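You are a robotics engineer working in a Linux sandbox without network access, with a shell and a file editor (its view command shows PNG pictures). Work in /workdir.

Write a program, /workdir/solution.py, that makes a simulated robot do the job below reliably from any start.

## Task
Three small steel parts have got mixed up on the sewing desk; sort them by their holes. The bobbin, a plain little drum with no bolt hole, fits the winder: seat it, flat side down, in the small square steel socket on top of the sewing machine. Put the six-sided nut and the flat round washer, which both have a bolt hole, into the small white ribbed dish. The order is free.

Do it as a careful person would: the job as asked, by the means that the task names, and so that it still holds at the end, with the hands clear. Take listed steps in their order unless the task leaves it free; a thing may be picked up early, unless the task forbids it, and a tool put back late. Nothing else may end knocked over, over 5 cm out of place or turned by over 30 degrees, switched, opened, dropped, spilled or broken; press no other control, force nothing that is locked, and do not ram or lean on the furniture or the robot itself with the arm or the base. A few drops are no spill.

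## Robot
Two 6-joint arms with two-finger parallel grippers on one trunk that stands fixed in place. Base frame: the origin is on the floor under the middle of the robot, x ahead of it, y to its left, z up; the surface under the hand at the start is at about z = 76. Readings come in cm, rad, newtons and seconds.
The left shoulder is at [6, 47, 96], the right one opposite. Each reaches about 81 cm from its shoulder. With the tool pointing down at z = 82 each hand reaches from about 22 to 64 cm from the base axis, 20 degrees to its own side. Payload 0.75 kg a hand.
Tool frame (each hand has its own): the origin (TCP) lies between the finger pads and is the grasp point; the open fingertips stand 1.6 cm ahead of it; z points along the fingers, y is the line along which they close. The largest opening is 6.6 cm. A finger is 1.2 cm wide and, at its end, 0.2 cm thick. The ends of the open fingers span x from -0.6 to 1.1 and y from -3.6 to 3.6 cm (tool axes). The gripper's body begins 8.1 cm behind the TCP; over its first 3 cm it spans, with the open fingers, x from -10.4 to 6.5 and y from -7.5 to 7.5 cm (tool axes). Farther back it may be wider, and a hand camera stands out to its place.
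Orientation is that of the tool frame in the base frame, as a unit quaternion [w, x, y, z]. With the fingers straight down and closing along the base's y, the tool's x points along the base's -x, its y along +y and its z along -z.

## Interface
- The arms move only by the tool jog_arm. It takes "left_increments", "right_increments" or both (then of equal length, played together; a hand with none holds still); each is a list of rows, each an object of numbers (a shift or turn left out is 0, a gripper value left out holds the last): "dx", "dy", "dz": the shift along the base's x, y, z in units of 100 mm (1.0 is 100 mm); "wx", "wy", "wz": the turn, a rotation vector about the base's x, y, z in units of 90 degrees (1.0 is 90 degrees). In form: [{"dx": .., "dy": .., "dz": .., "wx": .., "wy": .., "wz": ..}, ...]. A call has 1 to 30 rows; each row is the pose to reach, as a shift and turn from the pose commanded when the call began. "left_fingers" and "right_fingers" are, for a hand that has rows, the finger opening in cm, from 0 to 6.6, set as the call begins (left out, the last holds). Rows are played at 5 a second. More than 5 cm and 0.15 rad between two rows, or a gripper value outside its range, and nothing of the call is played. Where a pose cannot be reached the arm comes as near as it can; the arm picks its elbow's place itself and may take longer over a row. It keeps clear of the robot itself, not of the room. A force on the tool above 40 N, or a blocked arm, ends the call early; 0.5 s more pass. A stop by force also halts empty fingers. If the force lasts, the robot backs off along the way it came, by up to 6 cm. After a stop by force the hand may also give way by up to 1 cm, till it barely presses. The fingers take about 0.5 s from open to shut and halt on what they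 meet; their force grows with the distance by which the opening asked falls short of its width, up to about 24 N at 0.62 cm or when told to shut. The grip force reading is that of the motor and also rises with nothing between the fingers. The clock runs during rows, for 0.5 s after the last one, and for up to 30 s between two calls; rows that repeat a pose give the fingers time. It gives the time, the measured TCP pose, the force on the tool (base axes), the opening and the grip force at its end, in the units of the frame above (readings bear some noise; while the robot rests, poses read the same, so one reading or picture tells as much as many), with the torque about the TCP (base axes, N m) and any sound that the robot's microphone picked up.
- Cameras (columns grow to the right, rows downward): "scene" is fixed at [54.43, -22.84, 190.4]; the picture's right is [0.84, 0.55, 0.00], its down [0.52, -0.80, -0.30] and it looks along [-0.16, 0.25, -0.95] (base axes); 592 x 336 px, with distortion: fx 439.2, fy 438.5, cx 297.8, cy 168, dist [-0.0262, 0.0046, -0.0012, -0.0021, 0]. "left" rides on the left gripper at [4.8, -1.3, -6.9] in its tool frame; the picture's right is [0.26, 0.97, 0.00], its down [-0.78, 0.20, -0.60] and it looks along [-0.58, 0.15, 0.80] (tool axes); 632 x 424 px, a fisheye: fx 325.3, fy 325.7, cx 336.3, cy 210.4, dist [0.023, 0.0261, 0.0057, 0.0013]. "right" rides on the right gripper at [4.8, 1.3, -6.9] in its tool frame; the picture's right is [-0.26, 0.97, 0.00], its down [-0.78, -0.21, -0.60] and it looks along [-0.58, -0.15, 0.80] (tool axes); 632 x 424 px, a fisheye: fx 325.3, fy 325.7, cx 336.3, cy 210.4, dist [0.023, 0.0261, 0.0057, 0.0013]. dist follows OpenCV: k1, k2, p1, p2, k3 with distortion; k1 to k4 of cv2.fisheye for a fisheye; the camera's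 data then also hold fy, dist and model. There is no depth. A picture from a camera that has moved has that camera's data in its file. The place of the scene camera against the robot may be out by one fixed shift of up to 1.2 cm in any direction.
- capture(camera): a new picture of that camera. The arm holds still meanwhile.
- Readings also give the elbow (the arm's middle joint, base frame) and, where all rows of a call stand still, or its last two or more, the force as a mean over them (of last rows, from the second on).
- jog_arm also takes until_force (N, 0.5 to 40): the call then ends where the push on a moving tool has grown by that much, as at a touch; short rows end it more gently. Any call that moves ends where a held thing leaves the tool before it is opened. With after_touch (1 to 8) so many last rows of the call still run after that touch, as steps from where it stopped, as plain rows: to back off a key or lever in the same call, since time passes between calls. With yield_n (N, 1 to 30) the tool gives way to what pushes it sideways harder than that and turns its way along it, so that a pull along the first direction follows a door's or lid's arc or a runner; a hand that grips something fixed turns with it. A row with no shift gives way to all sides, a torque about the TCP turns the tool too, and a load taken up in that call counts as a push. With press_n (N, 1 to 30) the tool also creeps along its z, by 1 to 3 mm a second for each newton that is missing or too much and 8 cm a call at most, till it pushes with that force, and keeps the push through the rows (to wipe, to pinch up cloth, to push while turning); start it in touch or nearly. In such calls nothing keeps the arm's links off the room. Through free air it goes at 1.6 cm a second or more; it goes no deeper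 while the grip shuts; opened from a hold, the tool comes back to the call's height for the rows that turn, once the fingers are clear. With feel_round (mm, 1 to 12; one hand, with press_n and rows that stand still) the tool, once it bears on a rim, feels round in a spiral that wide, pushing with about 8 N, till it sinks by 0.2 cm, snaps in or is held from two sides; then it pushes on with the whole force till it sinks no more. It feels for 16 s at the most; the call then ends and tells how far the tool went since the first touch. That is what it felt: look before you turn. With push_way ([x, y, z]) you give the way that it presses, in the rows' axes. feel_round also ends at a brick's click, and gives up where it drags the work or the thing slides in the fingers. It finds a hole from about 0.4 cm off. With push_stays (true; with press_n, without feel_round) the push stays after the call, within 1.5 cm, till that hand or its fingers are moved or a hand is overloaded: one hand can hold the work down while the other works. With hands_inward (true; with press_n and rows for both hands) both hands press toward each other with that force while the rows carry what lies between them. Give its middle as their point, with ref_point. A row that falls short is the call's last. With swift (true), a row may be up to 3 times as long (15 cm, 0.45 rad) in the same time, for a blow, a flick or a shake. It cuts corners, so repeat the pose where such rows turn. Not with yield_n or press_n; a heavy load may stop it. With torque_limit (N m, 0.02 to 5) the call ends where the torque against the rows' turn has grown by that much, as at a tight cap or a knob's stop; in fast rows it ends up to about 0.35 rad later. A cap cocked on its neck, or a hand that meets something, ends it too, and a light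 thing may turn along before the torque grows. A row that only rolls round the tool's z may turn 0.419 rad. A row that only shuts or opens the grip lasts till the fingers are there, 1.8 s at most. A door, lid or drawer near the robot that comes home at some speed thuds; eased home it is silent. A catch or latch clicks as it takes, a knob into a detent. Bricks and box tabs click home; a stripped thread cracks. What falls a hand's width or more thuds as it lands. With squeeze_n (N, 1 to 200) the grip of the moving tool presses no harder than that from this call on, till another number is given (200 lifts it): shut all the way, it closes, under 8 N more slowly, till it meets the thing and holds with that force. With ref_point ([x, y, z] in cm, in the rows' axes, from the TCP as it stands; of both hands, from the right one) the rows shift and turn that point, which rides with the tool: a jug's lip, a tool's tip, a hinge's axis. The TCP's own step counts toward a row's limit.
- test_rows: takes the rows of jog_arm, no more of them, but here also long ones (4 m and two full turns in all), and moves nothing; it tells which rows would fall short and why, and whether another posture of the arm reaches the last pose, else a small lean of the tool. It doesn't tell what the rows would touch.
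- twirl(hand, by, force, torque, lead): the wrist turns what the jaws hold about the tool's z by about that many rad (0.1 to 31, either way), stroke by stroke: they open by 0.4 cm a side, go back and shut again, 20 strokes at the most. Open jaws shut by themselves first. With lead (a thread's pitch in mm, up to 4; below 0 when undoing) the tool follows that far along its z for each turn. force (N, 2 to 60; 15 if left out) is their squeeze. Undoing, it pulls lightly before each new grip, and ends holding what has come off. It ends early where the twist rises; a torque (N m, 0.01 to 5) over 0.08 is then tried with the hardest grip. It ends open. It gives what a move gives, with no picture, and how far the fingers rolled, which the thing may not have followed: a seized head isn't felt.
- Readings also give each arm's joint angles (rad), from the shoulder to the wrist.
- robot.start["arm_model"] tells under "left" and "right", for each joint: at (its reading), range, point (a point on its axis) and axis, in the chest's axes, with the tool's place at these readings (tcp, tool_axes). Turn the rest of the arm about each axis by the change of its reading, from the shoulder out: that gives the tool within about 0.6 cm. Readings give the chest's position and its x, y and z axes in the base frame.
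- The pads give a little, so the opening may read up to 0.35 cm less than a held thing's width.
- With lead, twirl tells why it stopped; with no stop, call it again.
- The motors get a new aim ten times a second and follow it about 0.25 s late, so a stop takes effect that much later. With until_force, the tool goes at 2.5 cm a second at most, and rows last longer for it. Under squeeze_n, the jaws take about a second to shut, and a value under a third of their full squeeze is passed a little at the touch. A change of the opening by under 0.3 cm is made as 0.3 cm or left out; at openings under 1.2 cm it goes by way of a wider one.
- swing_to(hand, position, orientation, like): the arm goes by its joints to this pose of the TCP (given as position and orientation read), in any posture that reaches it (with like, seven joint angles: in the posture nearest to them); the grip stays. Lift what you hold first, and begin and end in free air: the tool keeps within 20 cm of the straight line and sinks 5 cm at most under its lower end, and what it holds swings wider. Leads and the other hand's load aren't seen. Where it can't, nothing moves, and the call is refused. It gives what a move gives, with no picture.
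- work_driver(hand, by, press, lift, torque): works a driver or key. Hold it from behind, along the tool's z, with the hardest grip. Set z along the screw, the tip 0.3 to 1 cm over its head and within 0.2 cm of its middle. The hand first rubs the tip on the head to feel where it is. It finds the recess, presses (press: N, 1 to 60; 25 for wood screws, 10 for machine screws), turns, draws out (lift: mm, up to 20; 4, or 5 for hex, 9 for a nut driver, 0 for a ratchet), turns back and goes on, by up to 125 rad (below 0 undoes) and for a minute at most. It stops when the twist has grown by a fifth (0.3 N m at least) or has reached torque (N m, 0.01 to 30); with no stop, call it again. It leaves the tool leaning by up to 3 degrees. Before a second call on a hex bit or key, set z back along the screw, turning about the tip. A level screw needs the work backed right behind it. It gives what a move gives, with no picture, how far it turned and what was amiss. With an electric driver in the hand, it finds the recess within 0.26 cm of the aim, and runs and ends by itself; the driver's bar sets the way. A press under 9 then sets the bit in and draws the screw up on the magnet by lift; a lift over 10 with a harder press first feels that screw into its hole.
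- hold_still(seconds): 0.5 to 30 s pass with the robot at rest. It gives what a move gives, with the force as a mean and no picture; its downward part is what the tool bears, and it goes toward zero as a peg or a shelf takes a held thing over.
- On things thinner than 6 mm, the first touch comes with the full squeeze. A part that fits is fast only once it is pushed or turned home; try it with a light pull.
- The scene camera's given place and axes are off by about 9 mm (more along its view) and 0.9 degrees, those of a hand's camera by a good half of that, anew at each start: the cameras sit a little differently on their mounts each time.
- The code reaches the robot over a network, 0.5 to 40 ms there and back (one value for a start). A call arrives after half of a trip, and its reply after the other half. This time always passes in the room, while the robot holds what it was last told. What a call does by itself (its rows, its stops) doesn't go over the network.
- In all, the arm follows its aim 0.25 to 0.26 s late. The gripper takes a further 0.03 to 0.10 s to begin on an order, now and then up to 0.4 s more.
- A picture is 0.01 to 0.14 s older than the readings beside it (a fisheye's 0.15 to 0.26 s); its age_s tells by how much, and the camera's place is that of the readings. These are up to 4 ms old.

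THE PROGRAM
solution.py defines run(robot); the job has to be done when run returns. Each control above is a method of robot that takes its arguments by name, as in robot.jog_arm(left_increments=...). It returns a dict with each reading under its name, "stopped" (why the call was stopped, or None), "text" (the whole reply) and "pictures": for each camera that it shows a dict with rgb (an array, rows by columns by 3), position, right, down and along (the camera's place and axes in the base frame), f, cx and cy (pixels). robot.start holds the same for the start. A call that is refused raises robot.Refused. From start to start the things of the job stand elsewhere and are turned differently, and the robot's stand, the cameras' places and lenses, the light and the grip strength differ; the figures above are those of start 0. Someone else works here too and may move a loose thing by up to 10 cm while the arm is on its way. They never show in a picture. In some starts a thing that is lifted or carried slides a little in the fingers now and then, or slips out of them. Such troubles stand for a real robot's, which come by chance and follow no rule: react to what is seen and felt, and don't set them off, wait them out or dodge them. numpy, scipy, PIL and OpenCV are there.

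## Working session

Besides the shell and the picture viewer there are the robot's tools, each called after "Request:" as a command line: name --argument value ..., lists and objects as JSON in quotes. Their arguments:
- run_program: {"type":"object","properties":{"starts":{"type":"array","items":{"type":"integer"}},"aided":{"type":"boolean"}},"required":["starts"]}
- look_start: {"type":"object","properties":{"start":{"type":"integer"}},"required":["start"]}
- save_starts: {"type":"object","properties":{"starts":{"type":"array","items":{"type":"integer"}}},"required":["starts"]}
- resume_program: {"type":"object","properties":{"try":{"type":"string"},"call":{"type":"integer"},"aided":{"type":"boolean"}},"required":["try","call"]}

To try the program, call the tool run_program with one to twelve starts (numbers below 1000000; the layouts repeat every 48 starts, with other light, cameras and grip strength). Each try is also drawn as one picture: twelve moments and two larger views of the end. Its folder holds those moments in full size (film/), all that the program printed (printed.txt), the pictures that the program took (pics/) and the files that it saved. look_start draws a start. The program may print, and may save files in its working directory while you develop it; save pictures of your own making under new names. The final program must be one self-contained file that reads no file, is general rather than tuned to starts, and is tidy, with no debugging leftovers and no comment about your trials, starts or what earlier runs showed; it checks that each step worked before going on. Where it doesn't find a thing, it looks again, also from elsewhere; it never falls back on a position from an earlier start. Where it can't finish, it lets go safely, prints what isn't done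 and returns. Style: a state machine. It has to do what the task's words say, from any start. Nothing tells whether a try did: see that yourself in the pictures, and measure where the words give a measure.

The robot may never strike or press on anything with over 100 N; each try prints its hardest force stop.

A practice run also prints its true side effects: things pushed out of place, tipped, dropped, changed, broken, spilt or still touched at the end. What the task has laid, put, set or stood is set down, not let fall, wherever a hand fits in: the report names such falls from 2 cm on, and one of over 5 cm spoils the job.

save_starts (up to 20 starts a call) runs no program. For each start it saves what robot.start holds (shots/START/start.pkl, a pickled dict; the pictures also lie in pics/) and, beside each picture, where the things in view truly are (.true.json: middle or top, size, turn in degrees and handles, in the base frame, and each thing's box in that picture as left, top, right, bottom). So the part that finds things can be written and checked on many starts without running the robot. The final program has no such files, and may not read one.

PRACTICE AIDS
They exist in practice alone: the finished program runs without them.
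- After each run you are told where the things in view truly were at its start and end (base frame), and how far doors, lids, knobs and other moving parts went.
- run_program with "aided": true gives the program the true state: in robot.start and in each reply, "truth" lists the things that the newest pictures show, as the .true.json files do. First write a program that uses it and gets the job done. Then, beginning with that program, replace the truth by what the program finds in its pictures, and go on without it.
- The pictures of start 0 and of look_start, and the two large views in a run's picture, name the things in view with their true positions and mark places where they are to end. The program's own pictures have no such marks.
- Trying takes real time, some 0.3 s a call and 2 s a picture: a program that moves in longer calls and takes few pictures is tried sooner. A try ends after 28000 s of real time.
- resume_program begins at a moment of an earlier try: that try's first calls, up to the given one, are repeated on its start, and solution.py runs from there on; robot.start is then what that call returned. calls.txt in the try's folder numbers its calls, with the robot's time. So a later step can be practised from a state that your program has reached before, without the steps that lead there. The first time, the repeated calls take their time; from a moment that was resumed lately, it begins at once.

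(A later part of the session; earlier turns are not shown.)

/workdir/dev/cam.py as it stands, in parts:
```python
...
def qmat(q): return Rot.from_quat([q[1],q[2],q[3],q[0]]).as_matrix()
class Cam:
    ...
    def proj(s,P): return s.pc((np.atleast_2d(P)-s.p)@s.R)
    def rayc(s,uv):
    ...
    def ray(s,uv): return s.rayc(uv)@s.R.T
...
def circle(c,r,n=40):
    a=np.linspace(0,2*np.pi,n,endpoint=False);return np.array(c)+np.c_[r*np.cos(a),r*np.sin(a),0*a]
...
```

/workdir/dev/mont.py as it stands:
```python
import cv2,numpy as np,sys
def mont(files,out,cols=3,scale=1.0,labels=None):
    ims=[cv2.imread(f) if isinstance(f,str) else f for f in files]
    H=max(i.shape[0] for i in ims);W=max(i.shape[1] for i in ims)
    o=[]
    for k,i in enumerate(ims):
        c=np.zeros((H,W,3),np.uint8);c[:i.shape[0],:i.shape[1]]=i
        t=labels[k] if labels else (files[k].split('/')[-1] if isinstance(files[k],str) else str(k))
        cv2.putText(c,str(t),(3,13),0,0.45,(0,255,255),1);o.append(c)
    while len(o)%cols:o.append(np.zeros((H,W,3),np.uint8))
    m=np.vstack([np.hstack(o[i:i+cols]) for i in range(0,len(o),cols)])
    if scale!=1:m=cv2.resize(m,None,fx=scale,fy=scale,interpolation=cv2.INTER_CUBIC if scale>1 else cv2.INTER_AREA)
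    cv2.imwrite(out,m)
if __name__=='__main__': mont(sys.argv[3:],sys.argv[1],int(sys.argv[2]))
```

Request:
run_program --starts '[0,48]' --aided true

```text
start 0: the program ran to its end; ended at 138 s after 112 calls; force stops 0; side effects: none; picture: runs/007_start0/film.png
truly, at the start (base frame, cm): bobbin middle [35.4, 12.0, 76.6], turned -113.0 degrees; bobbin winder seat top [52.2, 8.0, 102.0], turned -90.0 degrees; hex nut middle [35.1, 3.8, 76.4], turned -91.0 degrees; ramekin middle [48.8, -13.0, 78.3], turned 109.0 degrees; flat washer middle [44.1, -2.0, 76.1], turned 94.0 degrees; sewing machine run button middle [48.8, 33.0, 93.0], slid to -0.0 (shut 0.0, open 0.3); thread spool middle [38.0, 50.0, 78.2], turned -90.0 degrees; flat battery middle [38.0, -34.0, 76.7], turned -90.0 degrees; flat battery middle [38.0, -30.0, 76.7], turned -82.0 degrees; battery charger middle [52.0, -45.0, 77.7], turned -90.0 degrees
truly, at the end (base frame, cm): bobbin middle [35.4, 12.0, 76.6], turned -113.0 degrees; bobbin winder seat top [52.2, 8.0, 102.0], turned -90.0 degrees; hex nut middle [35.1, 3.8, 76.4], turned -91.0 degrees; ramekin middle [48.8, -13.0, 78.3], turned 109.0 degrees; flat washer middle [44.1, -2.0, 76.1], turned 94.0 degrees; sewing machine winder lever middle [55.9, 4.5, 102.7], slid to 0.0 (shut 0.0, open 1.2); sewing machine stitch dial middle [47.0, 7.5, 92.0], turned to 0.0 degrees (shut 0.0, open 180.0); sewing machine handwheel middle [54.0, 0.8, 96.0], turned to 0.0 degrees (shut 0.0, open 360.0); sewing machine middle [54.0, 20.0, 91.5], turned -90.0 degrees; sewing machine run button middle [48.8, 33.0, 93.0], slid to -0.0 (shut 0.0, open 0.3); sewing machine power switch middle [45.2, 6.0, 79.2], slid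 to -0.0 (shut 0.0, open 1.2); flat battery middle [38.0, -34.0, 76.7], turned -90.0 degrees; flat battery middle [38.0, -30.0, 76.7], turned -82.0 degrees; battery charger middle [52.0, -45.0, 77.7], turned -90.0 degrees; blunt pencil middle [40.5, -71.5, 76.4], turned -86.0 degrees
truly, parts that move: sewing machine run button slides from 0 (shut) to 3 (open) mm: -0 at the start, -0 to -0 on the way, -0 at the end; sewing machine handwheel turns from 0 (shut) to 360 (open) degrees: 0 at the start, 0 to 0 on the way, 0 at the end; sewing machine winder lever slides from 0 (shut) to 12 (open) mm: 0 at the start, 0 to 0 on the way, 0 at the end; sewing machine stitch dial turns from 0 (shut) to 180 (open) degrees: 0 at the start, 0 to 0 on the way, 0 at the end; sewing machine power switch slides from 0 (shut) to 12 (open) mm: -0 at the start, -0 to -0 on the way, -0 at the end
 13.5] F [-15.5, -5.5, -3.7] gap 6.6 0.1 None []
go right t 91.4 cmd [ 30. -47. 112.] err [ 0.31  0.17 -0.56] [-0.7  6.5 13.3] F [0.3, 2.1, -9.4] gap 6.6 0.0 None []
go left t 94.2 cmd [ 34.  30. 112.] err [-0.16  0.14 -0.11] [-0.1 -0.3  0.3] F [-12.6, 8.3, -12.1] gap 6.6 0.1 None []
go left t 96.4 cmd [ 33.  20. 105.] err [-0.26  0.3  -0.13] [0.4 0.4 0.4] F [-12.0, 12.9, -6.2] gap 6.6 0.0 None []
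go left t 98.3 cmd [33. 20. 95.] err [0.   0.07 0.25] [-0.4 -0.2  0.1] F [3.5, -2.7, 5.8] gap 6.6 0.0 None []
go left t 100.1 cmd [32. 18. 88.] err [0.03 0.16 0.23] [-0.6 -0.4  0.2] F [3.0, -2.4, 6.4] gap 6.6 0.1 None []
go left t 101.7 cmd [32. 15. 84.] err [0.04 0.16 0.32] [-0.4 -0.2  0.3] F [3.7, -3.1, 6.9] gap 6.6 0.0 None []
go left t 103.6 cmd [32. 15. 84.] err [-0.34  0.34 -1.11] [ 1.2  0.9 -0.2] F [9.6, -12.1, -6.4] gap 6.6 0.1 None []
go left t 105.8 cmd [32. 15. 95.] err [-0.35  0.36 -0.23] [ 0.2 -0.2 -0.1] F [-10.1, 13.2, -4.0] gap 6.6 0.1 None []
go left t 108.8 cmd [32. 15. 95.] err [-0.36  0.2  -0.24] [-0.   0.8 -0.1] F [-4.6, 4.5, 0.3] gap 6.6 0.0 None []
go left t 111.7 cmd [32. 15. 95.] err [-0.39  0.25 -0.24] [ 0.6  1.2 -0.1] F [-10.7, 12.7, -4.6] gap 6.6 0.1 None []
go left t 114.3 cmd [ 32.  15. 100.] err [-0.09 -0.11 -1.07] [ 2.4  1.8 -0.1] F [9.3, -13.8, 3.5] gap 6.6 0.0 None []
go left t 116.8 cmd [ 40.  15. 114.] err [-0.3   0.02 -0.28] [ 0.8  1.2 -0.4] F [-14.9, 12.9, -14.7] gap 6.6 0.1 None []
go left t 118.8 cmd [ 48.  11. 112.] err [-0.17 -0.11 -0.43] [ 0.8  1.2 -0.2] F [0.6, -1.2, 5.0] gap 6.6 0.1 None []
go left t 120.6 cmd [ 52.   8. 108.] err [-0.39  0.01 -0.7 ] [ 1.3  1.4 -0.5] F [-20.5, 15.1, -9.4] gap 6.6 0.1 None []
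go left t 123.1 cmd [ 40.  15. 114.] err [ 0.58 -0.31 -1.53] [ 1.6  2.1 -0. ] F [15.6, -14.0, 8.7] gap 6.6 0.1 None []
go left t 126.7 cmd [ 40.  15. 114.] err [ 0.36 -0.39 -1.55] [ 1.4  2.1 -0.6] F [13.4, -13.5, 8.8] gap 6.6 0.1 None []
go left t 130.2 cmd [ 40.  15. 114.] err [-0.12 -0.06 -0.26] [ 0.3  0.1 -0.4] F [-9.3, 8.3, -7.1] gap 6.6 0.0 None []
go left t 132.2 cmd [ 46.  12. 110.] err [-0.39  0.02 -0.42] [ 0.6  0.5 -0.3] F [-20.5, 17.2, -12.2] gap 6.6 0.1 None []
go left t 134.0 cmd [ 50.   9. 108.] err [-0.26 -0.08 -0.33] [ 0.3  0.1 -0.1] F [7.6, -8.0, 9.5] gap 6.6 0.1 None []
go left t 135.3 cmd [ 52.   8. 107.] err [-0.34 -0.05  0.11] [ 0.  -0.  -0.2] F [3.9, -4.0, 7.9] gap 6.6 0.0 None []
go left t 137.9 cmd [ 40.  15. 114.] err [ 0.45 -0.38 -2.13] [1.7 1.8 0.2] F [-0.6, 1.8, -10.6] gap 6.6 0.0 None []

start 48: the program ran to its end; ended at 136 s after 112 calls; force stops 0; side effects: none; picture: runs/007_start48/film.png
truly, at the start (base frame, cm): bobbin middle [35.4, 12.0, 76.6], turned -113.0 degrees; bobbin winder seat top [52.2, 8.0, 102.0], turned -90.0 degrees; hex nut middle [35.1, 3.8, 76.4], turned -91.0 degrees; ramekin middle [48.8, -13.0, 78.3], turned 109.0 degrees; flat washer middle [44.1, -2.0, 76.1], turned 94.0 degrees; sewing machine run button middle [48.8, 33.0, 93.0], slid to -0.0 (shut 0.0, open 0.3); thread spool middle [38.0, 50.0, 78.2], turned -90.0 degrees; flat battery middle [38.0, -34.0, 76.7], turned -90.0 degrees; flat battery middle [38.0, -30.0, 76.7], turned -82.0 degrees; battery charger middle [52.0, -45.0, 77.7], turned -90.0 degrees
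truly, at the end (base frame, cm): bobbin middle [35.4, 12.0, 76.6], turned -113.0 degrees; bobbin winder seat top [52.2, 8.0, 102.0], turned -90.0 degrees; hex nut middle [35.1, 3.8, 76.4], turned -91.0 degrees; ramekin middle [48.8, -13.0, 78.3], turned 109.0 degrees; flat washer middle [44.1, -2.0, 76.1], turned 94.0 degrees; sewing machine winder lever middle [55.9, 4.5, 102.7], slid to 0.0 (shut 0.0, open 1.2); sewing machine stitch dial middle [47.0, 7.5, 92.0], turned to 0.0 degrees (shut 0.0, open 180.0); sewing machine handwheel middle [54.0, 0.8, 96.0], turned to 0.0 degrees (shut 0.0, open 360.0); sewing machine middle [54.0, 20.0, 91.5], turned -90.0 degrees; sewing machine run button middle [48.8, 33.0, 93.0], slid to -0.0 (shut 0.0, open 0.3); sewing machine power switch middle [45.2, 6.0, 79.2], slid to -0.0 (shut 0.0, open 1.2); flat battery middle [38.0, -34.0, 76.7], turned -90.0 degrees; flat battery middle [38.0, -30.0, 76.7], turned -82.0 degrees; battery charger middle [52.0, -45.0, 77.7], turned -90.0 degrees; blunt pencil middle [40.5, -71.5, 76.4], turned -86.0 degrees
truly, parts that move: sewing machine run button slides from 0 (shut) to 3 (open) mm: -0 at the start, -0 to -0 on the way, -0 at the end; sewing machine handwheel turns from 0 (shut) to 360 (open) degrees: 0 at the start, 0 to 0 on the way, 0 at the end; sewing machine winder lever slides from 0 (shut) to 12 (open) mm: 0 at the start, 0 to 0 on the way, 0 at the end; sewing machine stitch dial turns from 0 (shut) to 180 (open) degrees: 0 at the start, 0 to 0 on the way, 0 at the end; sewing machine power switch slides from 0 (shut) to 12 (open) mm: -0 at the start, -0 to -0 on the way, -0 at the end
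, -4.1] gap 6.59 0.1 None []
go right t 90.2 cmd [ 30. -47. 112.] err [ 0.23  0.16 -0.5 ] [-0.8  6.3 13.6] F [0.0, 1.2, -9.4] gap 6.59 0.1 None []
go left t 92.9 cmd [ 34.  30. 112.] err [0.04 0.04 0.04] [-0.1 -0.3  0.3] F [-12.6, 8.3, -11.0] gap 6.59 0.0 None []
go left t 95.0 cmd [ 33.  20. 105.] err [-0.07  0.09  0.31] [-0.3 -0.4  0.2] F [2.2, -1.3, 7.3] gap 6.59 0.1 None []
go left t 97.0 cmd [33. 20. 95.] err [0.   0.07 0.3 ] [-0.4 -0.5  0.1] F [2.4, -2.2, 6.4] gap 6.59 0.0 None []
go left t 98.7 cmd [32. 18. 88.] err [ 0.02 -0.02  0.29] [-0.4 -0.5  0. ] F [3.3, -2.1, 6.7] gap 6.59 0.2 None []
go left t 100.2 cmd [32. 15. 84.] err [-0.01 -0.01  0.39] [-0.1 -0.3 -0.1] F [3.5, -2.4, 6.9] gap 6.59 0.1 None []
go left t 102.1 cmd [32. 15. 84.] err [-0.29  0.39 -1.06] [1.4 1.  0. ] F [9.2, -10.0, -6.3] gap 6.59 0.0 None []
go left t 104.3 cmd [32. 15. 95.] err [-0.36  0.29 -0.19] [ 0.  0. -0.] F [-11.6, 12.4, -3.7] gap 6.59 0.1 None []
go left t 107.2 cmd [32. 15. 95.] err [-0.24  0.21 -0.18] [0.2 0.7 0.1] F [-7.3, 9.4, -0.8] gap 6.59 0.1 None []
go left t 110.1 cmd [32. 15. 95.] err [-0.22  0.27 -0.16] [ 0.6  1.2 -0. ] F [-7.4, 10.4, -1.7] gap 6.59 0.1 None []
go left t 112.7 cmd [ 32.  15. 100.] err [-0.19 -0.21 -1.05] [ 2.2  2.  -0.2] F [10.4, -13.9, 3.1] gap 6.59 0.1 None []
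go left t 115.2 cmd [ 40.  15. 114.] err [-0.27 -0.12 -0.3 ] [ 1.   1.1 -0.5] F [-15.2, 13.1, -14.1] gap 6.59 0.0 None []
go left t 117.1 cmd [ 48.  11. 112.] err [-0.35  0.19 -0.59] [ 1.5  1.7 -0.2] F [-16.0, 12.8, -10.6] gap 6.59 0.1 None []
go left t 118.9 cmd [ 52.   8. 108.] err [-0.38  0.03 -0.79] [ 1.5  1.8 -0.2] F [-19.3, 15.4, -8.3] gap 6.59 0.0 None []
go left t 121.4 cmd [ 40.  15. 114.] err [ 0.58 -0.43 -1.36] [1.9 1.9 0.2] F [17.3, -14.3, 9.1] gap 6.59 0.1 None []
go left t 124.9 cmd [ 40.  15. 114.] err [ 0.31 -0.47 -1.52] [ 1.2  2.1 -0.5] F [17.2, -17.2, 12.4] gap 6.59 0.0 None []
go left t 128.4 cmd [ 40.  15. 114.] err [-0.14 -0.07 -0.31] [ 0.3  0.3 -0.3] F [-4.6, 3.2, -1.2] gap 6.59 0.1 None []
go left t 130.4 cmd [ 46.  12. 110.] err [-0.21 -0.01 -0.46] [ 0.6  0.5 -0.2] F [-21.1, 17.2, -14.3] gap 6.59 0.0 None []
go left t 132.1 cmd [ 50.   9. 108.] err [-0.29 -0.1  -0.05] [ 0.3 -0.2 -0.3] F [-1.5, 2.0, 3.7] gap 6.59 0.0 None []
go left t 133.4 cmd [ 52.   8. 107.] err [-0.17 -0.04  0.08] [ 0.2 -0.1 -0.2] F [5.0, -4.4, 8.5] gap 6.59 0.0 None []
go left t 135.9 cmd [ 40.  15. 114.] err [ 0.45 -0.3  -1.77] [ 1.6  1.4 -0.2] F [11.2, -10.2, 4.2] gap 6.59 0.0 None []
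```

```bash
cd /workdir; head -38 runs/007_start0/printed.txt
```

```text
go right t 3.1 cmd [ 36. -25. 110.] err [-0.12 -0.12 -0.23] [-0.1  0.1 -0.6] F [-14.0, -10.6, -11.3] gap 6.6 0.1 None []
go right t 5.3 cmd [ 36. -15. 105.] err [-0.13 -0.18 -0.28] [-0.2 -0.1 -0.4] F [-16.8, -19.4, -11.1] gap 6.6 0.1 None []
go right t 7.1 cmd [ 36. -15.  98.] err [-0.03 -0.06 -0.29] [-0.1 -0.  -0.4] F [6.4, 6.6, 5.3] gap 6.6 0.2 None []
go right t 8.8 cmd [ 36. -15.  92.] err [-0.08 -0.15  0.16] [ 0.2 -0.4 -0.5] F [4.5, 2.7, 7.0] gap 6.6 0.1 None []
go right t 10.6 cmd [ 36. -15.  98.] err [-0.21 -0.23 -2.02] [-1.7  1.5 -0.4] F [-1.3, -2.4, -10.4] gap 6.6 0.1 None []
go right t 12.4 cmd [ 36. -15. 105.] err [-0.01  0.03 -1.4 ] [-1.2  1.  -0.2] F [-7.2, -8.4, -9.8] gap 6.6 0.1 None []
go right t 14.1 cmd [ 36. -15.  98.] err [-0.02 -0.05 -1.33] [-1.3  1.  -0.2] F [14.7, 15.1, 2.8] gap 6.6 0.1 None []
go right t 15.9 cmd [ 36. -15.  98.] err [ 0.   -0.03 -1.26] [-1.2  1.2 -0.1] F [12.9, 12.8, 2.1] gap 6.6 0.0 None []
go right t 17.7 cmd [ 36. -15.  98.] err [-0.25 -0.19 -0.29] [-0.   0.1 -0.2] F [-13.1, -13.0, -5.5] gap 6.6 0.0 None []
go right t 20.0 cmd [ 36. -15.  98.] err [-0.22 -0.2  -0.32] [-0.1  0.6 -0.4] F [-8.9, -9.5, -3.0] gap 6.6 0.0 None []
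go right t 22.4 cmd [ 36. -15.  98.] err [-0.21 -0.21 -0.32] [-0.3  0.2 -0.1] F [-4.8, -5.8, -0.1] gap 6.6 0.0 None []
go right t 24.8 cmd [ 36. -15.  98.] err [-0.18 -0.24 -0.36] [-0.6 -0.   0.3] F [-5.2, -6.7, -1.2] gap 6.6 0.0 None []
go right t 27.1 cmd [ 36. -15.  98.] err [-0.28 -0.21 -0.3 ] [-1.   0.2  0.2] F [-9.3, -9.3, -2.6] gap 6.6 0.1 None []
go right t 29.5 cmd [ 36. -15.  98.] err [-0.28 -0.22 -0.29] [-1.5  0.5  0.1] F [-8.9, -10.2, -3.6] gap 6.6 0.0 None []
go right t 31.9 cmd [ 36. -15.  98.] err [-0.32 -0.19 -0.28] [-1.4  1.   0.2] F [-6.9, -5.2, -1.5] gap 6.6 0.0 None []
go right t 33.6 cmd [ 36. -15.  98.] err [-0.05 -0.06 -1.17] [-2.2  1.6 -0.3] F [12.7, 12.7, 1.1] gap 6.6 0.1 None []
go right t 37.2 cmd [ 36. -15.  98.] err [-0.2  -0.29 -0.29] [-0.9  0.2 -0.5] F [-12.3, -14.2, -5.7] gap 6.6 0.0 None []
go right t 40.7 cmd [ 36. -15.  98.] err [-0.19 -0.07 -0.32] [-0.2  0.2 -0.3] F [-7.4, -8.2, -3.5] gap 6.6 0.0 None []
go right t 46.5 cmd [ 36. -15.  98.] err [-0.28 -0.15 -0.29] [ -2.8   2.3 -13.7] F [-12.9, -11.3, -6.1] gap 6.6 0.0 None []
go right t 53.1 cmd [ 36. -15.  98.] err [-0.27 -0.09 -0.3 ] [ -1.3   1.3 -13.5] F [-12.6, -13.6, -5.5] gap 6.6 0.0 None []
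go right t 58.4 cmd [ 36. -15.  98.] err [-0.18 -0.14 -0.27] [ 0.3  1.2 15.7] F [-9.8, -14.1, -5.7] gap 6.6 0.0 None []
go right t 65.0 cmd [ 36. -15.  98.] err [ 0.01 -0.2  -0.25] [-4.6  3.1 12.9] F [-14.2, -14.4, -5.6] gap 6.6 0.1 None []
go right t 66.3 cmd [ 34. -15.  98.] err [ 0.14  0.06 -1.24] [-5.7  4.  13.1] F [14.4, 16.3, 3.1] gap 6.6 0.0 None []
go right t 67.7 cmd [ 36. -15.  98.] err [-0.2  -0.12 -0.24] [-4.6  3.1 13.5] F [-13.1, -12.6, -6.0] gap 6.6 0.1 None []
go right t 69.1 cmd [ 36. -13.  98.] err [-0.01 -0.3  -0.25] [-4.4  2.9 13.1] F [-12.3, -16.0, -6.0] gap 6.6 0.1 None []
go right t 70.4 cmd [ 36. -15.  98.] err [-0.04  0.22 -1.37] [-5.6  4.2 13.5] F [15.0, 17.1, 2.7] gap 6.6 0.0 None []
go right t 71.8 cmd [ 36. -17.  98.] err [-0.01  0.24 -1.19] [-5.4  4.2 13.5] F [15.1, 15.1, 2.3] gap 6.6 0.1 None []
go right t 73.2 cmd [ 36. -15.  98.] err [ 0.   -0.21 -0.2 ] [-4.4  2.9 13.2] F [-12.5, -14.3, -6.6] gap 6.6 0.1 None []
go right t 75.5 cmd [30. -5. 92.] err [-0.14 -0.45 -0.3 ] [-5.3  2.  13.1] F [-9.1, -17.8, -1.5] gap 6.6 0.0 None []
go right t 77.3 cmd [32. -3. 86.] err [-0.37 -0.44 -0.26] [-5.5  2.3 13.5] F [-12.0, -18.2, 1.1] gap 6.6 0.1 None []
go right t 79.0 cmd [33.  0. 82.] err [ 0.06 -0.14  0.05] [-5.9 -0.2 13. ] F [3.8, 5.3, 5.5] gap 6.6 0.2 None []
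go right t 81.2 cmd [30. -5. 92.] err [-0.22 -0.36 -2.18] [-6.9  3.3 13.1] F [1.4, 0.4, -7.9] gap 6.6 0.1 None []
go right t 84.2 cmd [ 30. -25.  90.] err [-0.14  0.1  -0.59] [-4.9  4.4 13.5] F [9.6, 11.8, -1.6] gap 6.6 0.0 None []
go right t 86.1 cmd [ 30. -35.  90.] err [ 0.08  0.1  -0.37] [-1.   5.7 13.3] F [11.0, 6.0, -4.1] gap 6.6 0.0 None []
go right t 88.3 cmd [ 40. -35.  95.] err [-0.21 -0.04 -0.08] [-0.4  5.6 13.5] F [-15.5, -5.5, -3.7] gap 6.6 0.1 None []
go right t 91.4 cmd [ 30. -47. 112.] err [ 0.31  0.17 -0.56] [-0.7  6.5 13.3] F [0.3, 2.1, -9.4] gap 6.6 0.0 None []
go left t 94.2 cmd [ 34.  30. 112.] err [-0.16  0.14 -0.11] [-0.1 -0.3  0.3] F [-12.6, 8.3, -12.1] gap 6.6 0.1 None []
go left t 96.4 cmd [ 33.  20. 105.] err [-0.26  0.3  -0.13] [0.4 0.4 0.4] F [-12.0, 12.9, -6.2] gap 6.6 0.0 None []
```

```bash
cd /workdir; cat > dev/kin.py <<'E'
import numpy as np
from scipy.spatial.transform import Rotation as Rot
def rx(a): c,s=np.cos(a),np.sin(a); return np.array([[1,0,0],[0,c,-s],[0,s,c]])
def ry(a): c,s=np.cos(a),np.sin(a); return np.array([[c,0,s],[0,1,0],[-s,0,c]])
def rz(a): c,s=np.cos(a),np.sin(a); return np.array([[c,-s,0],[s,c,0],[0,0,1]])
E0=np.array([5.955,0,30.]);LF=30.;LT=19.974
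def sh(h): return np.array([6,47. if h=='left' else -47.,96])
def jq(rep,h):
    q=np.array(rep[h+'_joint angles'])[[0,1,3,4,5,6]]
    return q*([-1,1,1,-1,1,-1] if h=='left' else 1)
def fk(h,q):
    R=rz(q[0])@ry(q[1]);e=sh(h)+R@E0
    R=R@ry(q[2]-np.pi/2);w=e+R[:,0]*LF
    R=R@rx(q[3])@ry(q[4])@rx(q[5])
    return w+R[:,0]*LT,R@ry(np.pi/2)
def ik(h,p,R):
    w=p-R[:,2]*LT-sh(h);q0=np.arctan2(w[1],w[0]);r=np.hypot(w[0],w[1]);L=np.linalg.norm(E0);d=np.hypot(r,w[2])
    if d>L+LF: return None
    a=np.arccos((L*L+d*d-LF*LF)/(2*L*d));b=np.arccos((L*L+LF*LF-d*d)/(2*L*LF))
    up=np.arctan2(w[2],r)+a;q1=np.arctan2(E0[2],E0[0])-up
    q2=-(up-(np.pi-b))-q1+np.pi/2
    M=(rz(q0)@ry(q1+q2-np.pi/2)).T@R@ry(-np.pi/2)
    return np.array([q0,q1,q2,np.arctan2(M[1,0],-M[2,0]),np.arccos(np.clip(M[0,0],-1,1)),np.arctan2(M[0,1],M[0,2])])
E
cat > dev/jt.py <<'E'
import sys;sys.path.insert(0,'dev')
from cam import *;from kin import *
for run in ('007_start0','007_start48'):
  L=pickle.load(open(f'runs/{run}/log.pkl','rb'))
  prev={h:jq(L[0],h) for h in('left','right')}
  for i,r in enumerate(L):
    if r['tag']!='go':continue
    h=r['hand'];q=jq(r,h);p,R=fk(h,q)
    if h=='right' and i>36: continue
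    qc=ik(h,*r['cmd'][h]);qm=ik(h,np.array(r[h+'_position']),qmat(r[h+'_orientation']))
    print(h[0],'q',q.round(2),'fkerr',(p-r[h+'_position']).round(2),np.degrees(Rot.from_matrix(R@qmat(r[h+'_orientation']).T).magnitude()).round(2),'dq',np.degrees(q-prev[h]).round(0),'e',np.degrees(qc-q).round(2))
    prev[h]=q
  break
E
python3 dev/jt.py
```

```text
r q [0.63 0.17 1.24 0.   1.91 0.01] fkerr [-0.03  0.02  0.06] 0.19 dq [ 36.  29. -20.   0.   1.   1.] e [ 0.04  0.41 -0.91 -0.11  0.45 -0.4 ]
r q [0.82 0.48 0.95 0.   1.98 0.  ] fkerr [0.01 0.01 0.01] 0.16 dq [ 11.  18. -17.  -0.   4.  -0.] e [ 0.04  0.51 -1.41  0.    0.69 -0.29]
r q [0.82 0.48 1.19 0.   1.74 0.01] fkerr [ 0.   -0.01 -0.02] 0.09 dq [  0.  -0.  14.   0. -14.   0.] e [ 0.04  0.02 -0.63  0.    0.52 -0.4 ]
r q [0.82 0.51 1.33 0.   1.56 0.01] fkerr [-0.02 -0.   -0.03] 0.17 dq [  0.   2.   8.   0. -10.   0.] e [ 0.04  0.66 -0.8   0.    0.45 -0.4 ]
r q [0.82 0.51 1.21 0.   1.73 0.  ] fkerr [-0.   -0.04 -0.01] 0.12 dq [ 0.  0. -7.  0. 10. -0.] e [ 0.04 -1.59 -1.72  0.    0.92 -0.29]
r q [0.82 0.51 0.95 0.   1.98 0.  ] fkerr [-0.03  0.01 -0.01] 0.13 dq [  0.   0. -15.   0.  14.   0.] e [-0.08 -0.98 -1.41  0.    0.69 -0.29]
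r q [ 0.82  0.32  1.45 -0.    1.4   0.  ] fkerr [-0.02  0.03  0.  ] 0.18 dq [  0. -11.  29.  -0. -33.  -0.] e [-0.08 -1.58 -0.22  0.11  0.06 -0.11]
r q [0.82 0.15 1.7  0.   1.05 0.  ] fkerr [ 0.   -0.01  0.02] 0.03 dq [ -0.  -9.  14.   0. -20.   0.] e [ 0.04 -1.56 -0.06  0.   -0.11 -0.11]
r q [0.82 0.28 1.47 0.   1.39 0.  ] fkerr [-0.03  0.04 -0.01] 0.14 dq [  0.   7. -13.   0.  19.   0.] e [-0.08  0.42 -1.2  -0.11  0.7  -0.11]
r q [ 0.82  0.29  1.47  0.    1.4  -0.69] fkerr [ 0.03 -0.03 -0.05] 0.13 dq [ -0.   0.  -0.   0.   0. -40.] e [ 0.15  0.13 -0.91 -0.29  0.29 -0.29]
r q [ 0.82  0.29  1.47 -0.    1.4   0.  ] fkerr [-0.01  0.   -0.05] 0.1 dq [ 0.  0.  0. -0.  0. 40.] e [-0.08  0.13 -0.91  0.11  0.29 -0.11]
r q [ 0.82  0.29  1.47 -0.01  1.4   0.7 ] fkerr [-0.   -0.   -0.01] 0.11 dq [ 0.  0.  0. -0.  0. 40.] e [-0.13  0.13 -0.91  0.4   0.29  0.12]
r q [ 0.82  0.29  1.46 -0.01  1.4   1.4 ] fkerr [-0.02  0.01 -0.  ] 0.06 dq [ 0.  0. -0. -0.  1. 40.] e [-0.36  0.02 -0.62  0.57 -0.22 -0.27]
r q [ 0.82  0.3   1.45 -0.01  1.42  2.1 ] fkerr [-0.03  0.03 -0.05] 0.15 dq [ 0.  0. -1.  0.  1. 40.] e [-0.36 -0.38 -0.11  0.52 -0.91 -0.21]
r q [ 0.82  0.3   1.44 -0.    1.43  2.79] fkerr [-0.01  0.02  0.02] 0.1 dq [-0.  0. -0.  0.  1. 40.] e [-0.25 -0.55  0.29  0.17 -1.42 -0.03]
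r q [ 0.82  0.11  1.77 -0.01  0.96  2.8 ] fkerr [0.02 0.01 0.03] 0.09 dq [ -0. -11.  19.  -0. -27.   0.] e [-0.13 -1.94  0.84  0.4  -1.56 -0.49]
r q [ 0.82  0.29  1.46 -0.01  1.4   1.41] fkerr [ 0.01 -0.02 -0.01] 0.05 dq [  0.  10. -18.  -0.  26. -80.] e [-0.13  0.02 -0.62  0.52 -0.22 -0.67]
r q [0.82 0.29 1.46 0.   1.4  0.01] fkerr [-0.    0.01  0.01] 0.08 dq [  0.   0.   0.   1.  -1. -80.] e [-0.13  0.02 -0.62 -0.    0.29 -0.4 ]
l q [-0.55  0.02  1.36  0.    1.93 -0.  ] fkerr [-0.    0.03  0.01] 0.14 dq [-31.  20. -13.   0.   2.  -0.] e [-0.04  0.65 -0.96 -0.11  0.55  0.17]
l q [-0.78  0.19  1.38 -0.    1.76 -0.  ] fkerr [0.02 0.02 0.  ] 0.06 dq [-14.  10.   1.  -0. -10.  -0.] e [-0.08  0.46 -0.93  0.   -0.03  0.29]
l q [-0.78  0.24  1.63 -0.    1.44  0.  ] fkerr [-0.    0.01 -0.01] 0.15 dq [  0.   3.  15.   0. -18.   0.] e [-0.08  0.47 -0.16  0.    0.04 -0.11]
l q [-0.84  0.35  1.72 -0.    1.24  0.  ] fkerr [-0.    0.04 -0.06] 0.31 dq [ -3.   6.   5.   0. -12.   0.] e [-0.22  0.65 -0.62  0.    0.43 -0.11]
l q [-0.88  0.38  1.81 -0.    0.95  0.  ] fkerr [-0.02 -0.01 -0.  ] 0.21 dq [ -3.   2.   5.  -0. -17.   0.] e [-0.2   0.68 -0.41  0.11  0.05 -0.11]
l q [-0.89  0.24  2.18 -0.    0.31  0.  ] fkerr [ 0.02 -0.05  0.04] 0.09 dq [ -0.  -8.  21.   0. -36.   0.] e [ 0.09 -1.34 -0.24 -0.    0.11 -0.17]
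l q [-0.89  0.22  1.67  0.    1.26 -0.  ] fkerr [-0.03 -0.03  0.02] 0.1 dq [ -0.  -1. -29.   0.  54.  -0.] e [ 0.2   0.75 -1.49 -0.17  0.72  0.11]
l q [-0.89  0.22  1.66 -0.01  1.27  1.05] fkerr [0.03 0.03 0.05] 0.16 dq [ 0.  0. -1. -1.  1. 61.] e [-0.08  0.29 -0.8   0.52  0.03 -0.39]
l q [-0.89  0.23  1.65 -0.01  1.28  2.1 ] fkerr [0.04 0.   0.02] 0.07 dq [ 0.  0. -1.  0.  1. 60.] e [-0.08 -0.11 -0.28  0.52 -0.77 -0.38]
l q [-0.89  0.02  1.82  0.    1.01  2.79] fkerr [-0.05  0.    0.01] 0.03 dq [ -0. -12.  10.   1. -16.  39.] e [ 0.32 -2.14  1.13 -0.17 -1.99  0.2 ]
l q [-0.76  0.18  1.11 -0.    1.52  2.8 ] fkerr [0.05 0.02 0.  ] 0.11 dq [  8.   9. -40.  -0.  29.   1.] e [ 0.05 -0.44  0.37  0.29 -1.27 -0.31]
l q [-0.71  0.31  1.08 -0.    1.17  2.88] fkerr [-0.02 -0.04 -0.01] 0.07 dq [  3.   7.  -2.   0. -20.   5.] e [ 0.19 -0.86  1.    0.17 -1.65 -0.01]
l q [-0.7   0.49  0.93 -0.    1.14  2.89] fkerr [0.06 0.06 0.05] 0.06 dq [ 0. 11. -9.  0. -2.  0.] e [ 0.1  -0.54  0.33  0.17 -1.65 -0.41]
l q [-0.75  0.22  1.1  -0.    1.52  2.8 ] fkerr [ 0.    0.01 -0.03] 0.21 dq [ -3. -16.  10.   0.  22.  -5.] e [-0.29 -2.62  1.17  0.17 -1.16 -0.31]
l q [-0.75  0.21  1.11 -0.01  1.51  1.41] fkerr [ 0.07  0.05 -0.04] 0.13 dq [  0.  -0.   1.  -0.  -1. -80.] e [-0.29 -2.22  0.48  0.57 -0.64 -0.67]
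l q [-0.76  0.33  0.86  0.    1.78  0.  ] fkerr [ 0.01 -0.01 -0.03] 0.1 dq [ -1.   7. -14.   1.  15. -80.] e [ 0.22  0.01 -0.56 -0.17  0.16 -0.29]
l q [-0.72  0.49  0.76  0.    1.64  0.  ] fkerr [ 0.02 -0.    0.02] 0.1 dq [ 2.  9. -6. -0. -8. -0.] e [ 0.3   0.43 -1.39 -0.11  0.15 -0.17]
l q [-0.72  0.54  0.79  0.    1.38 -0.  ] fkerr [0.02 0.01 0.  ] 0.09 dq [  0.   3.   2.   0. -15.  -0.] e [ 0.27  0.39 -1.23 -0.17  0.57  0.  ]
l q [-0.71  0.55  0.83  0.    1.24 -0.  ] fkerr [-0.02 -0.03  0.04] 0.18 dq [ 0.  0.  2.  0. -8.  0.] e [ 0.33  0.66 -0.84 -0.17  0.24 -0.  ]
l q [-0.75  0.37  0.87 -0.    1.78 -0.  ] fkerr [-0.    0.03  0.05] 0.06 dq [ -3. -10.   2.  -0.  30.  -0.] e [-0.06 -2.   -0.85 -0.    0.33  0.11]
```

```bash
cd /workdir; cat > dev/ba.py <<'E'
import sys;sys.path.insert(0,'dev')
from cam import *;from kin import *
from scipy.optimize import least_squares
from scipy.sparse import lil_matrix
run=sys.argv[1]
L=pickle.load(open(f'runs/{run}/log.pkl','rb'))
V=[];last=None
for r in L:
    if 'left_position' in r: last=r
    for n,p in r.get('pictures',{}).items():
        if n!='scene': V.append(dict(h=n,cam=Cam(p),rep=last))
masks={}
for h in('left','right'):
    st=np.array([v['cam'].rgb.mean(2) for v in V if v['h']==h])
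    rg=np.array([v['cam'].rgb[...,0].astype(float)-v['cam'].rgb[...,2] for v in V if v['h']==h])
    m=(np.percentile(rg,90,axis=0)>30)|(np.percentile(st,70,axis=0)>150)
    m=cv2.morphologyEx(m.astype(np.uint8),cv2.MORPH_OPEN,np.ones((9,9)))
    masks[h]=cv2.erode(m,np.ones((13,13)))
cv2.imwrite('pics/m1.png',np.hstack([masks['left'],masks['right']])*255)
sift=cv2.SIFT_create(1500,contrastThreshold=0.006,edgeThreshold=10,enable_precise_upscale=True)
for v in V:
    g=cv2.cvtColor(v['cam'].rgb,cv2.COLOR_RGB2GRAY)
    k,d=sift.detectAndCompute(g,masks[v['h']])
    d=np.sqrt(d/d.sum(1,keepdims=True))
    v['uv']=np.array([x.pt for x in k]);v['d']=d.astype(np.float32);v['sz']=np.array([x.size for x in k]);v['ray']=v['cam'].ray(v['uv'])
par={}
def find(a):
    while par.setdefault(a,a)!=a: par[a]=par[par[a]];a=par[a]
    return a
pairs={}
for i in range(len(V)):
    for j in range(i):
        a,b=V[i],V[j]
        S=a['d']@b['d'].T
        o=np.argsort(-S,1)[:,:2];ii=np.arange(len(S));d1=np.sqrt(np.maximum(2-2*S[ii,o[:,0]],0));d2=np.sqrt(2-2*S[ii,o[:,1]])
        ok=(d1<0.75*d2)&(S.argmax(0)[o[:,0]]==ii)&(a['sz']<14)
        ia,ib=ii[ok],o[ok,0]
        if len(ia)<12: continue
        ra,rb=a['cam'].rayc(a['uv'][ia]),b['cam'].rayc(b['uv'][ib])
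        E,m=cv2.findEssentialMat(ra[:,:2]/ra[:,2:],rb[:,:2]/rb[:,2:],np.eye(3),cv2.RANSAC,0.999,0.003)
        if m is None or m.sum()<12: continue
        m=m.ravel()>0;pairs[i,j]=(ia[m],ib[m])
        for x,y in zip(ia[m],ib[m]): par[find((i,x))]=find((j,y))
tr={}
for a in list(par): tr.setdefault(find(a),[]).append(a)
tracks=[t for t in tr.values() if len(t)>=3 and len({a[0] for a in t})==len(t)]
print(len(V),'views',len(pairs),'pairs',len(tracks),'tracks')
pickle.dump((V,tracks,masks),open(f'runs/{run}/tracks.pkl','wb'))
print([sum(1 for t in tracks for a in t if a[0]==i) for i in range(len(V))])
E
time python3 dev/ba.py 007_start0; time python3 dev/ba.py 007_start48
```

```text
58 views 1210 pairs 3252 tracks
[147, 239, 348, 493, 503, 444, 514, 501, 531, 405, 592, 361, 586, 469, 498, 393, 329, 426, 488, 607, 175, 513, 466, 547, 485, 557, 493, 532, 503, 569, 326, 228, 137, 331, 271, 158, 244, 142, 220, 382, 332, 309, 229, 136, 356, 358, 286, 412, 437, 322, 273, 428, 301, 377, 344, 184, 130, 392]
58 views 641 pairs 1931 tracks
[71, 42, 210, 320, 331, 260, 317, 331, 321, 223, 362, 211, 337, 276, 271, 195, 138, 208, 302, 357, 56, 295, 212, 359, 295, 368, 290, 322, 333, 386, 153, 85, 29, 131, 155, 40, 136, 88, 58, 87, 69, 84, 80, 39, 82, 111, 69, 85, 139, 106, 74, 160, 131, 158, 173, 108, 90, 158]
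real	1m1.775s
user	1m54.919s
sys	0m1.334s

real	1m4.335s
user	2m1.128s
sys	0m0.838s
```

```bash
cd /workdir; cat > dev/ba2.py <<'E'
import sys;sys.path.insert(0,'dev')
from cam import *;from kin import *
import scipy.sparse as sp, scipy.sparse.linalg as sl
from scipy.optimize import least_squares
run=sys.argv[1]
V,tracks,masks=pickle.load(open(f'runs/{run}/tracks.pkl','rb'))
n=len(V);P0=np.array([v['cam'].p for v in V]);R0=np.array([v['cam'].R for v in V])
ci=np.array([a[0] for t in tracks for a in t]);pi=np.array([k for k,t in enumerate(tracks) for a in t])
uv=np.array([V[a[0]]['uv'][a[1]] for t in tracks for a in t]);rc=V[0]['cam'].rayc(uv)
e1=np.cross([0,1,0],rc);e1/=np.linalg.norm(e1,axis=1)[:,None];B=np.stack([e1,np.cross(rc,e1)],1)*325
P,R=P0.copy(),R0.copy()
def tri(w):
    d=np.einsum('nij,nj->ni',R[ci],rc);A=(np.eye(3)-d[:,:,None]*d[:,None])*w[:,None,None]
    M=np.zeros((len(tracks),3,3));b=np.zeros((len(tracks),3));np.add.at(M,pi,A);np.add.at(b,pi,np.einsum('nij,nj->ni',A,P[ci]))
    t=np.clip((76-P[ci,2])/np.minimum(d[:,2],-0.2),5,80);g=P[ci]+d*t[:,None];G=np.zeros_like(b);G[pi]=g
    return np.linalg.solve(M+0.01*np.eye(3),(b+0.01*G)[...,None])[...,0]
w=np.ones(len(ci));X=tri(w)
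def sk(v):
    z=0*v[:,0];return np.stack([np.stack([z,-v[:,2],v[:,1]],1),np.stack([v[:,2],z,-v[:,0]],1),np.stack([-v[:,1],v[:,0],z],1)],1)
for it in range(60):
    c=max(0.7,20*0.85**it)
    D=X[pi]-P[ci];dist=np.linalg.norm(D,axis=1);u=D/dist[:,None]
    BW=np.einsum('nkj,nij->nki',B,R[ci]);r=np.einsum('nki,ni->nk',BW,u)
    JX=np.einsum('nki,nij->nkj',BW,np.eye(3)-u[:,:,None]*u[:,None])/dist[:,None,None]
    JR=np.einsum('nki,nij->nkj',BW,sk(u));JC=np.concatenate([-JX,JR],2)
    e=np.linalg.norm(r,axis=1);w=1/(1+(e/c)**2)**2/c**2*(np.einsum('ni,nij,nj->n',u,R[ci],rc)>0)
    m=len(tracks);Hp=np.zeros((m,3,3));gp=np.zeros((m,3));Hc=np.zeros((n,6,6));gc=np.zeros((n,6))
    np.add.at(Hp,pi,np.einsum('n,nki,nkj->nij',w,JX,JX));np.add.at(gp,pi,np.einsum('n,nki,nk->ni',w,JX,r))
    np.add.at(Hc,ci,np.einsum('n,nki,nkj->nij',w,JC,JC));np.add.at(gc,ci,np.einsum('n,nki,nk->ni',w,JC,r))
    W=np.einsum('n,nki,nkj->nij',w,JC,JX)
    pw=np.r_[[1/1.**2]*3,[1/0.06**2]*3];Hc+=np.diag(pw);gc+=pw*np.c_[P-P0,Rot.from_matrix(R@R0.transpose(0,2,1)).as_rotvec()]
    Hp+=np.eye(3)*0.02
    Wm=sp.coo_matrix((W.ravel(),((ci[:,None,None]*6+np.arange(6)[:,None]+np.zeros(3,int)).ravel(),(pi[:,None,None]*3+np.arange(3)+np.zeros((6,1),int)).ravel())),shape=(6*n,3*m)).tocsr()
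    Hi=sp.bsr_matrix((np.linalg.inv(Hp),np.arange(m),np.arange(m+1))).tocsr()
    S=sp.block_diag(list(Hc)).toarray()-(Wm@Hi@Wm.T).toarray()
    dc=np.linalg.solve(S,-(gc.ravel()-Wm@(Hi@gp.ravel())));dx=Hi@(-gp.ravel()-Wm.T@dc)
    dc=dc.reshape(n,6);P=P+dc[:,:3];R=Rot.from_rotvec(dc[:,3:]).as_matrix()@R;X=X+dx.reshape(m,3)
print('med err',np.median(e),'inl',(e<1.5).mean())
good=np.bincount(pi,e<1.5)>=3;sig=np.sqrt(np.linalg.eigvalsh(np.linalg.inv(Hp))[:,2]);good&=sig<0.3
sel=good&(abs(X[:,2]-76)<1.5)&(X[:,0]>27)&(X[:,0]<80)
f=least_squares(lambda a:X[sel,2]-a[0]-a[1]*(X[sel,0]-40)-a[2]*X[sel,1],[76,0,0],loss='cauchy',f_scale=0.05)
print('plane',f.x,np.median(abs(f.fun)),sel.sum())
nn=np.array([-f.x[1],-f.x[2],1]);nn/=np.linalg.norm(nn);Q=Rot.from_rotvec(np.cross(nn,[0,0,1])).as_matrix()
o=np.array([40,0,f.x[0]]);T=lambda A:(A-o)@Q.T+[40,0,76]
X,P,R=T(X),T(P),Q@R
for k,v in enumerate(V): v['cam'].p0,v['cam'].R0=P0[k],R0[k];v['cam'].p,v['cam'].R=P[k],R[k]
def ortho(c,ctr,half=2.5,res=0.025):
    g=np.arange(-half,half+1e-6,res);xx,yy=np.meshgrid(g,g);u=c.proj(np.c_[xx.ravel()+ctr[0],yy.ravel()+ctr[1],0*xx.ravel()+ctr[2]]).astype(np.float32).reshape(len(g),len(g),2)
    return cv2.remap(c.rgb,u,None,cv2.INTER_CUBIC).astype(float),cv2.remap(masks[c.h].astype(np.float32),u,None,cv2.INTER_LINEAR),g
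TR={'bobbin':([35.4,12,77.2],1.05),'nut':([35.1,3.8,76.8],.9),'washer':([44.1,-2,76.2],1.5),'bat1':([38,-30,76.7],0),'bat2':([38,-34,76.7],0),'sock':([52.2,8,102.7],0)}
ims=[];A=[];Bt=[]
for nm,(ctr,rad) in TR.items():
    acc=0;ww=0
    for v in V:
        c=v['cam'];c.h=v['h'];d=np.array(ctr)-c.p
        if d@c.R[:,2]<0:continue
        im,mk,g=ortho(c,ctr,3)
        if mk[60:180,60:180].mean()<0.95: continue
        if nm!='sock' and (im[...,0]-im[...,2]).mean()<35: continue
        wt=mk/np.linalg.norm(d)**2;acc=acc+im*wt[...,None];ww=ww+wt
    im=acc/(ww[...,None]+1e-12);ims.append(np.uint8(np.clip(im,0,255))[:,:,::-1].copy());cv2.drawMarker(ims[-1],(120,120),(0,255,0))
    if rad:
        s=(im[...,0]-im[...,2])/(im[...,0]+im[...,2]+1);k=circle([0,0,0],rad/0.025)
        ker=np.zeros((161,161),np.float32);cv2.circle(ker,(80,80),int(rad/.025)+8,1,-1);cv2.circle(ker,(80,80),int(rad/.025),-1,-1);cv2.circle(ker,(80,80),int(rad/.025)-8,0,-1)
        sc=cv2.filter2D(s.astype(np.float32),-1,ker);iy,ix=np.unravel_index(sc.argmax(),sc.shape)
        A.append([ctr[0]+g[ix],ctr[1]+g[iy]]);Bt.append(ctr[:2]);print(nm,g[ix],g[iy])
from mont import mont
mont(ims,'pics/m0.png',3,2)
A=np.array(A)@[1,1j];Bt=np.array(Bt)@[1,1j];a=((Bt-Bt.mean())*(A-A.mean()).conj()).sum()/(abs(A-A.mean())**2).sum();print('scale',abs(a),'rot',np.degrees(np.angle(a)),abs(a*(A-A.mean())+Bt.mean()-Bt))
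Q=rz(np.angle(a));T=lambda Z:abs(a)*(Z-[A.mean().real,A.mean().imag,76])@Q.T+[Bt.mean().real,Bt.mean().imag,76]
X=T(X)
for v in V: c=v['cam'];c.p=T(c.p);c.R=Q@c.R;v.pop('d')
pickle.dump((V,X[good],masks),open(f'runs/{run}/ba.pkl','wb'))
E
time python3 dev/ba2.py 007_start48;  time python3 dev/ba2.py 007_start0
```

```text
med err 0.34099037429698675 inl 0.8296405258802979
plane [76.16  -0.007  0.009] 0.09636055203152966 386
bobbin -0.2750000000000097 -0.20000000000000995
nut -0.05000000000001048 -0.17500000000001004
washer 0.07499999999998908 0.09999999999998899
scale 1.0038130624776176 rot -1.590955457426681 [0.001 0.002 0.001]
med err 0.3151805672842625 inl 0.8823934923479939
plane [75.977 -0.011  0.012] 0.03930806844987056 1159
bobbin -0.7750000000000079 0.17499999999998872
nut -0.5750000000000086 0.024999999999989253
washer -0.3000000000000096 0.17499999999998872
scale 0.9847056397333485 rot -1.4029804875874605 [0.007 0.011 0.005]
real	0m4.940s
user	0m4.480s
sys	0m0.513s

real	0m7.662s
user	0m7.581s
sys	0m0.276s
```

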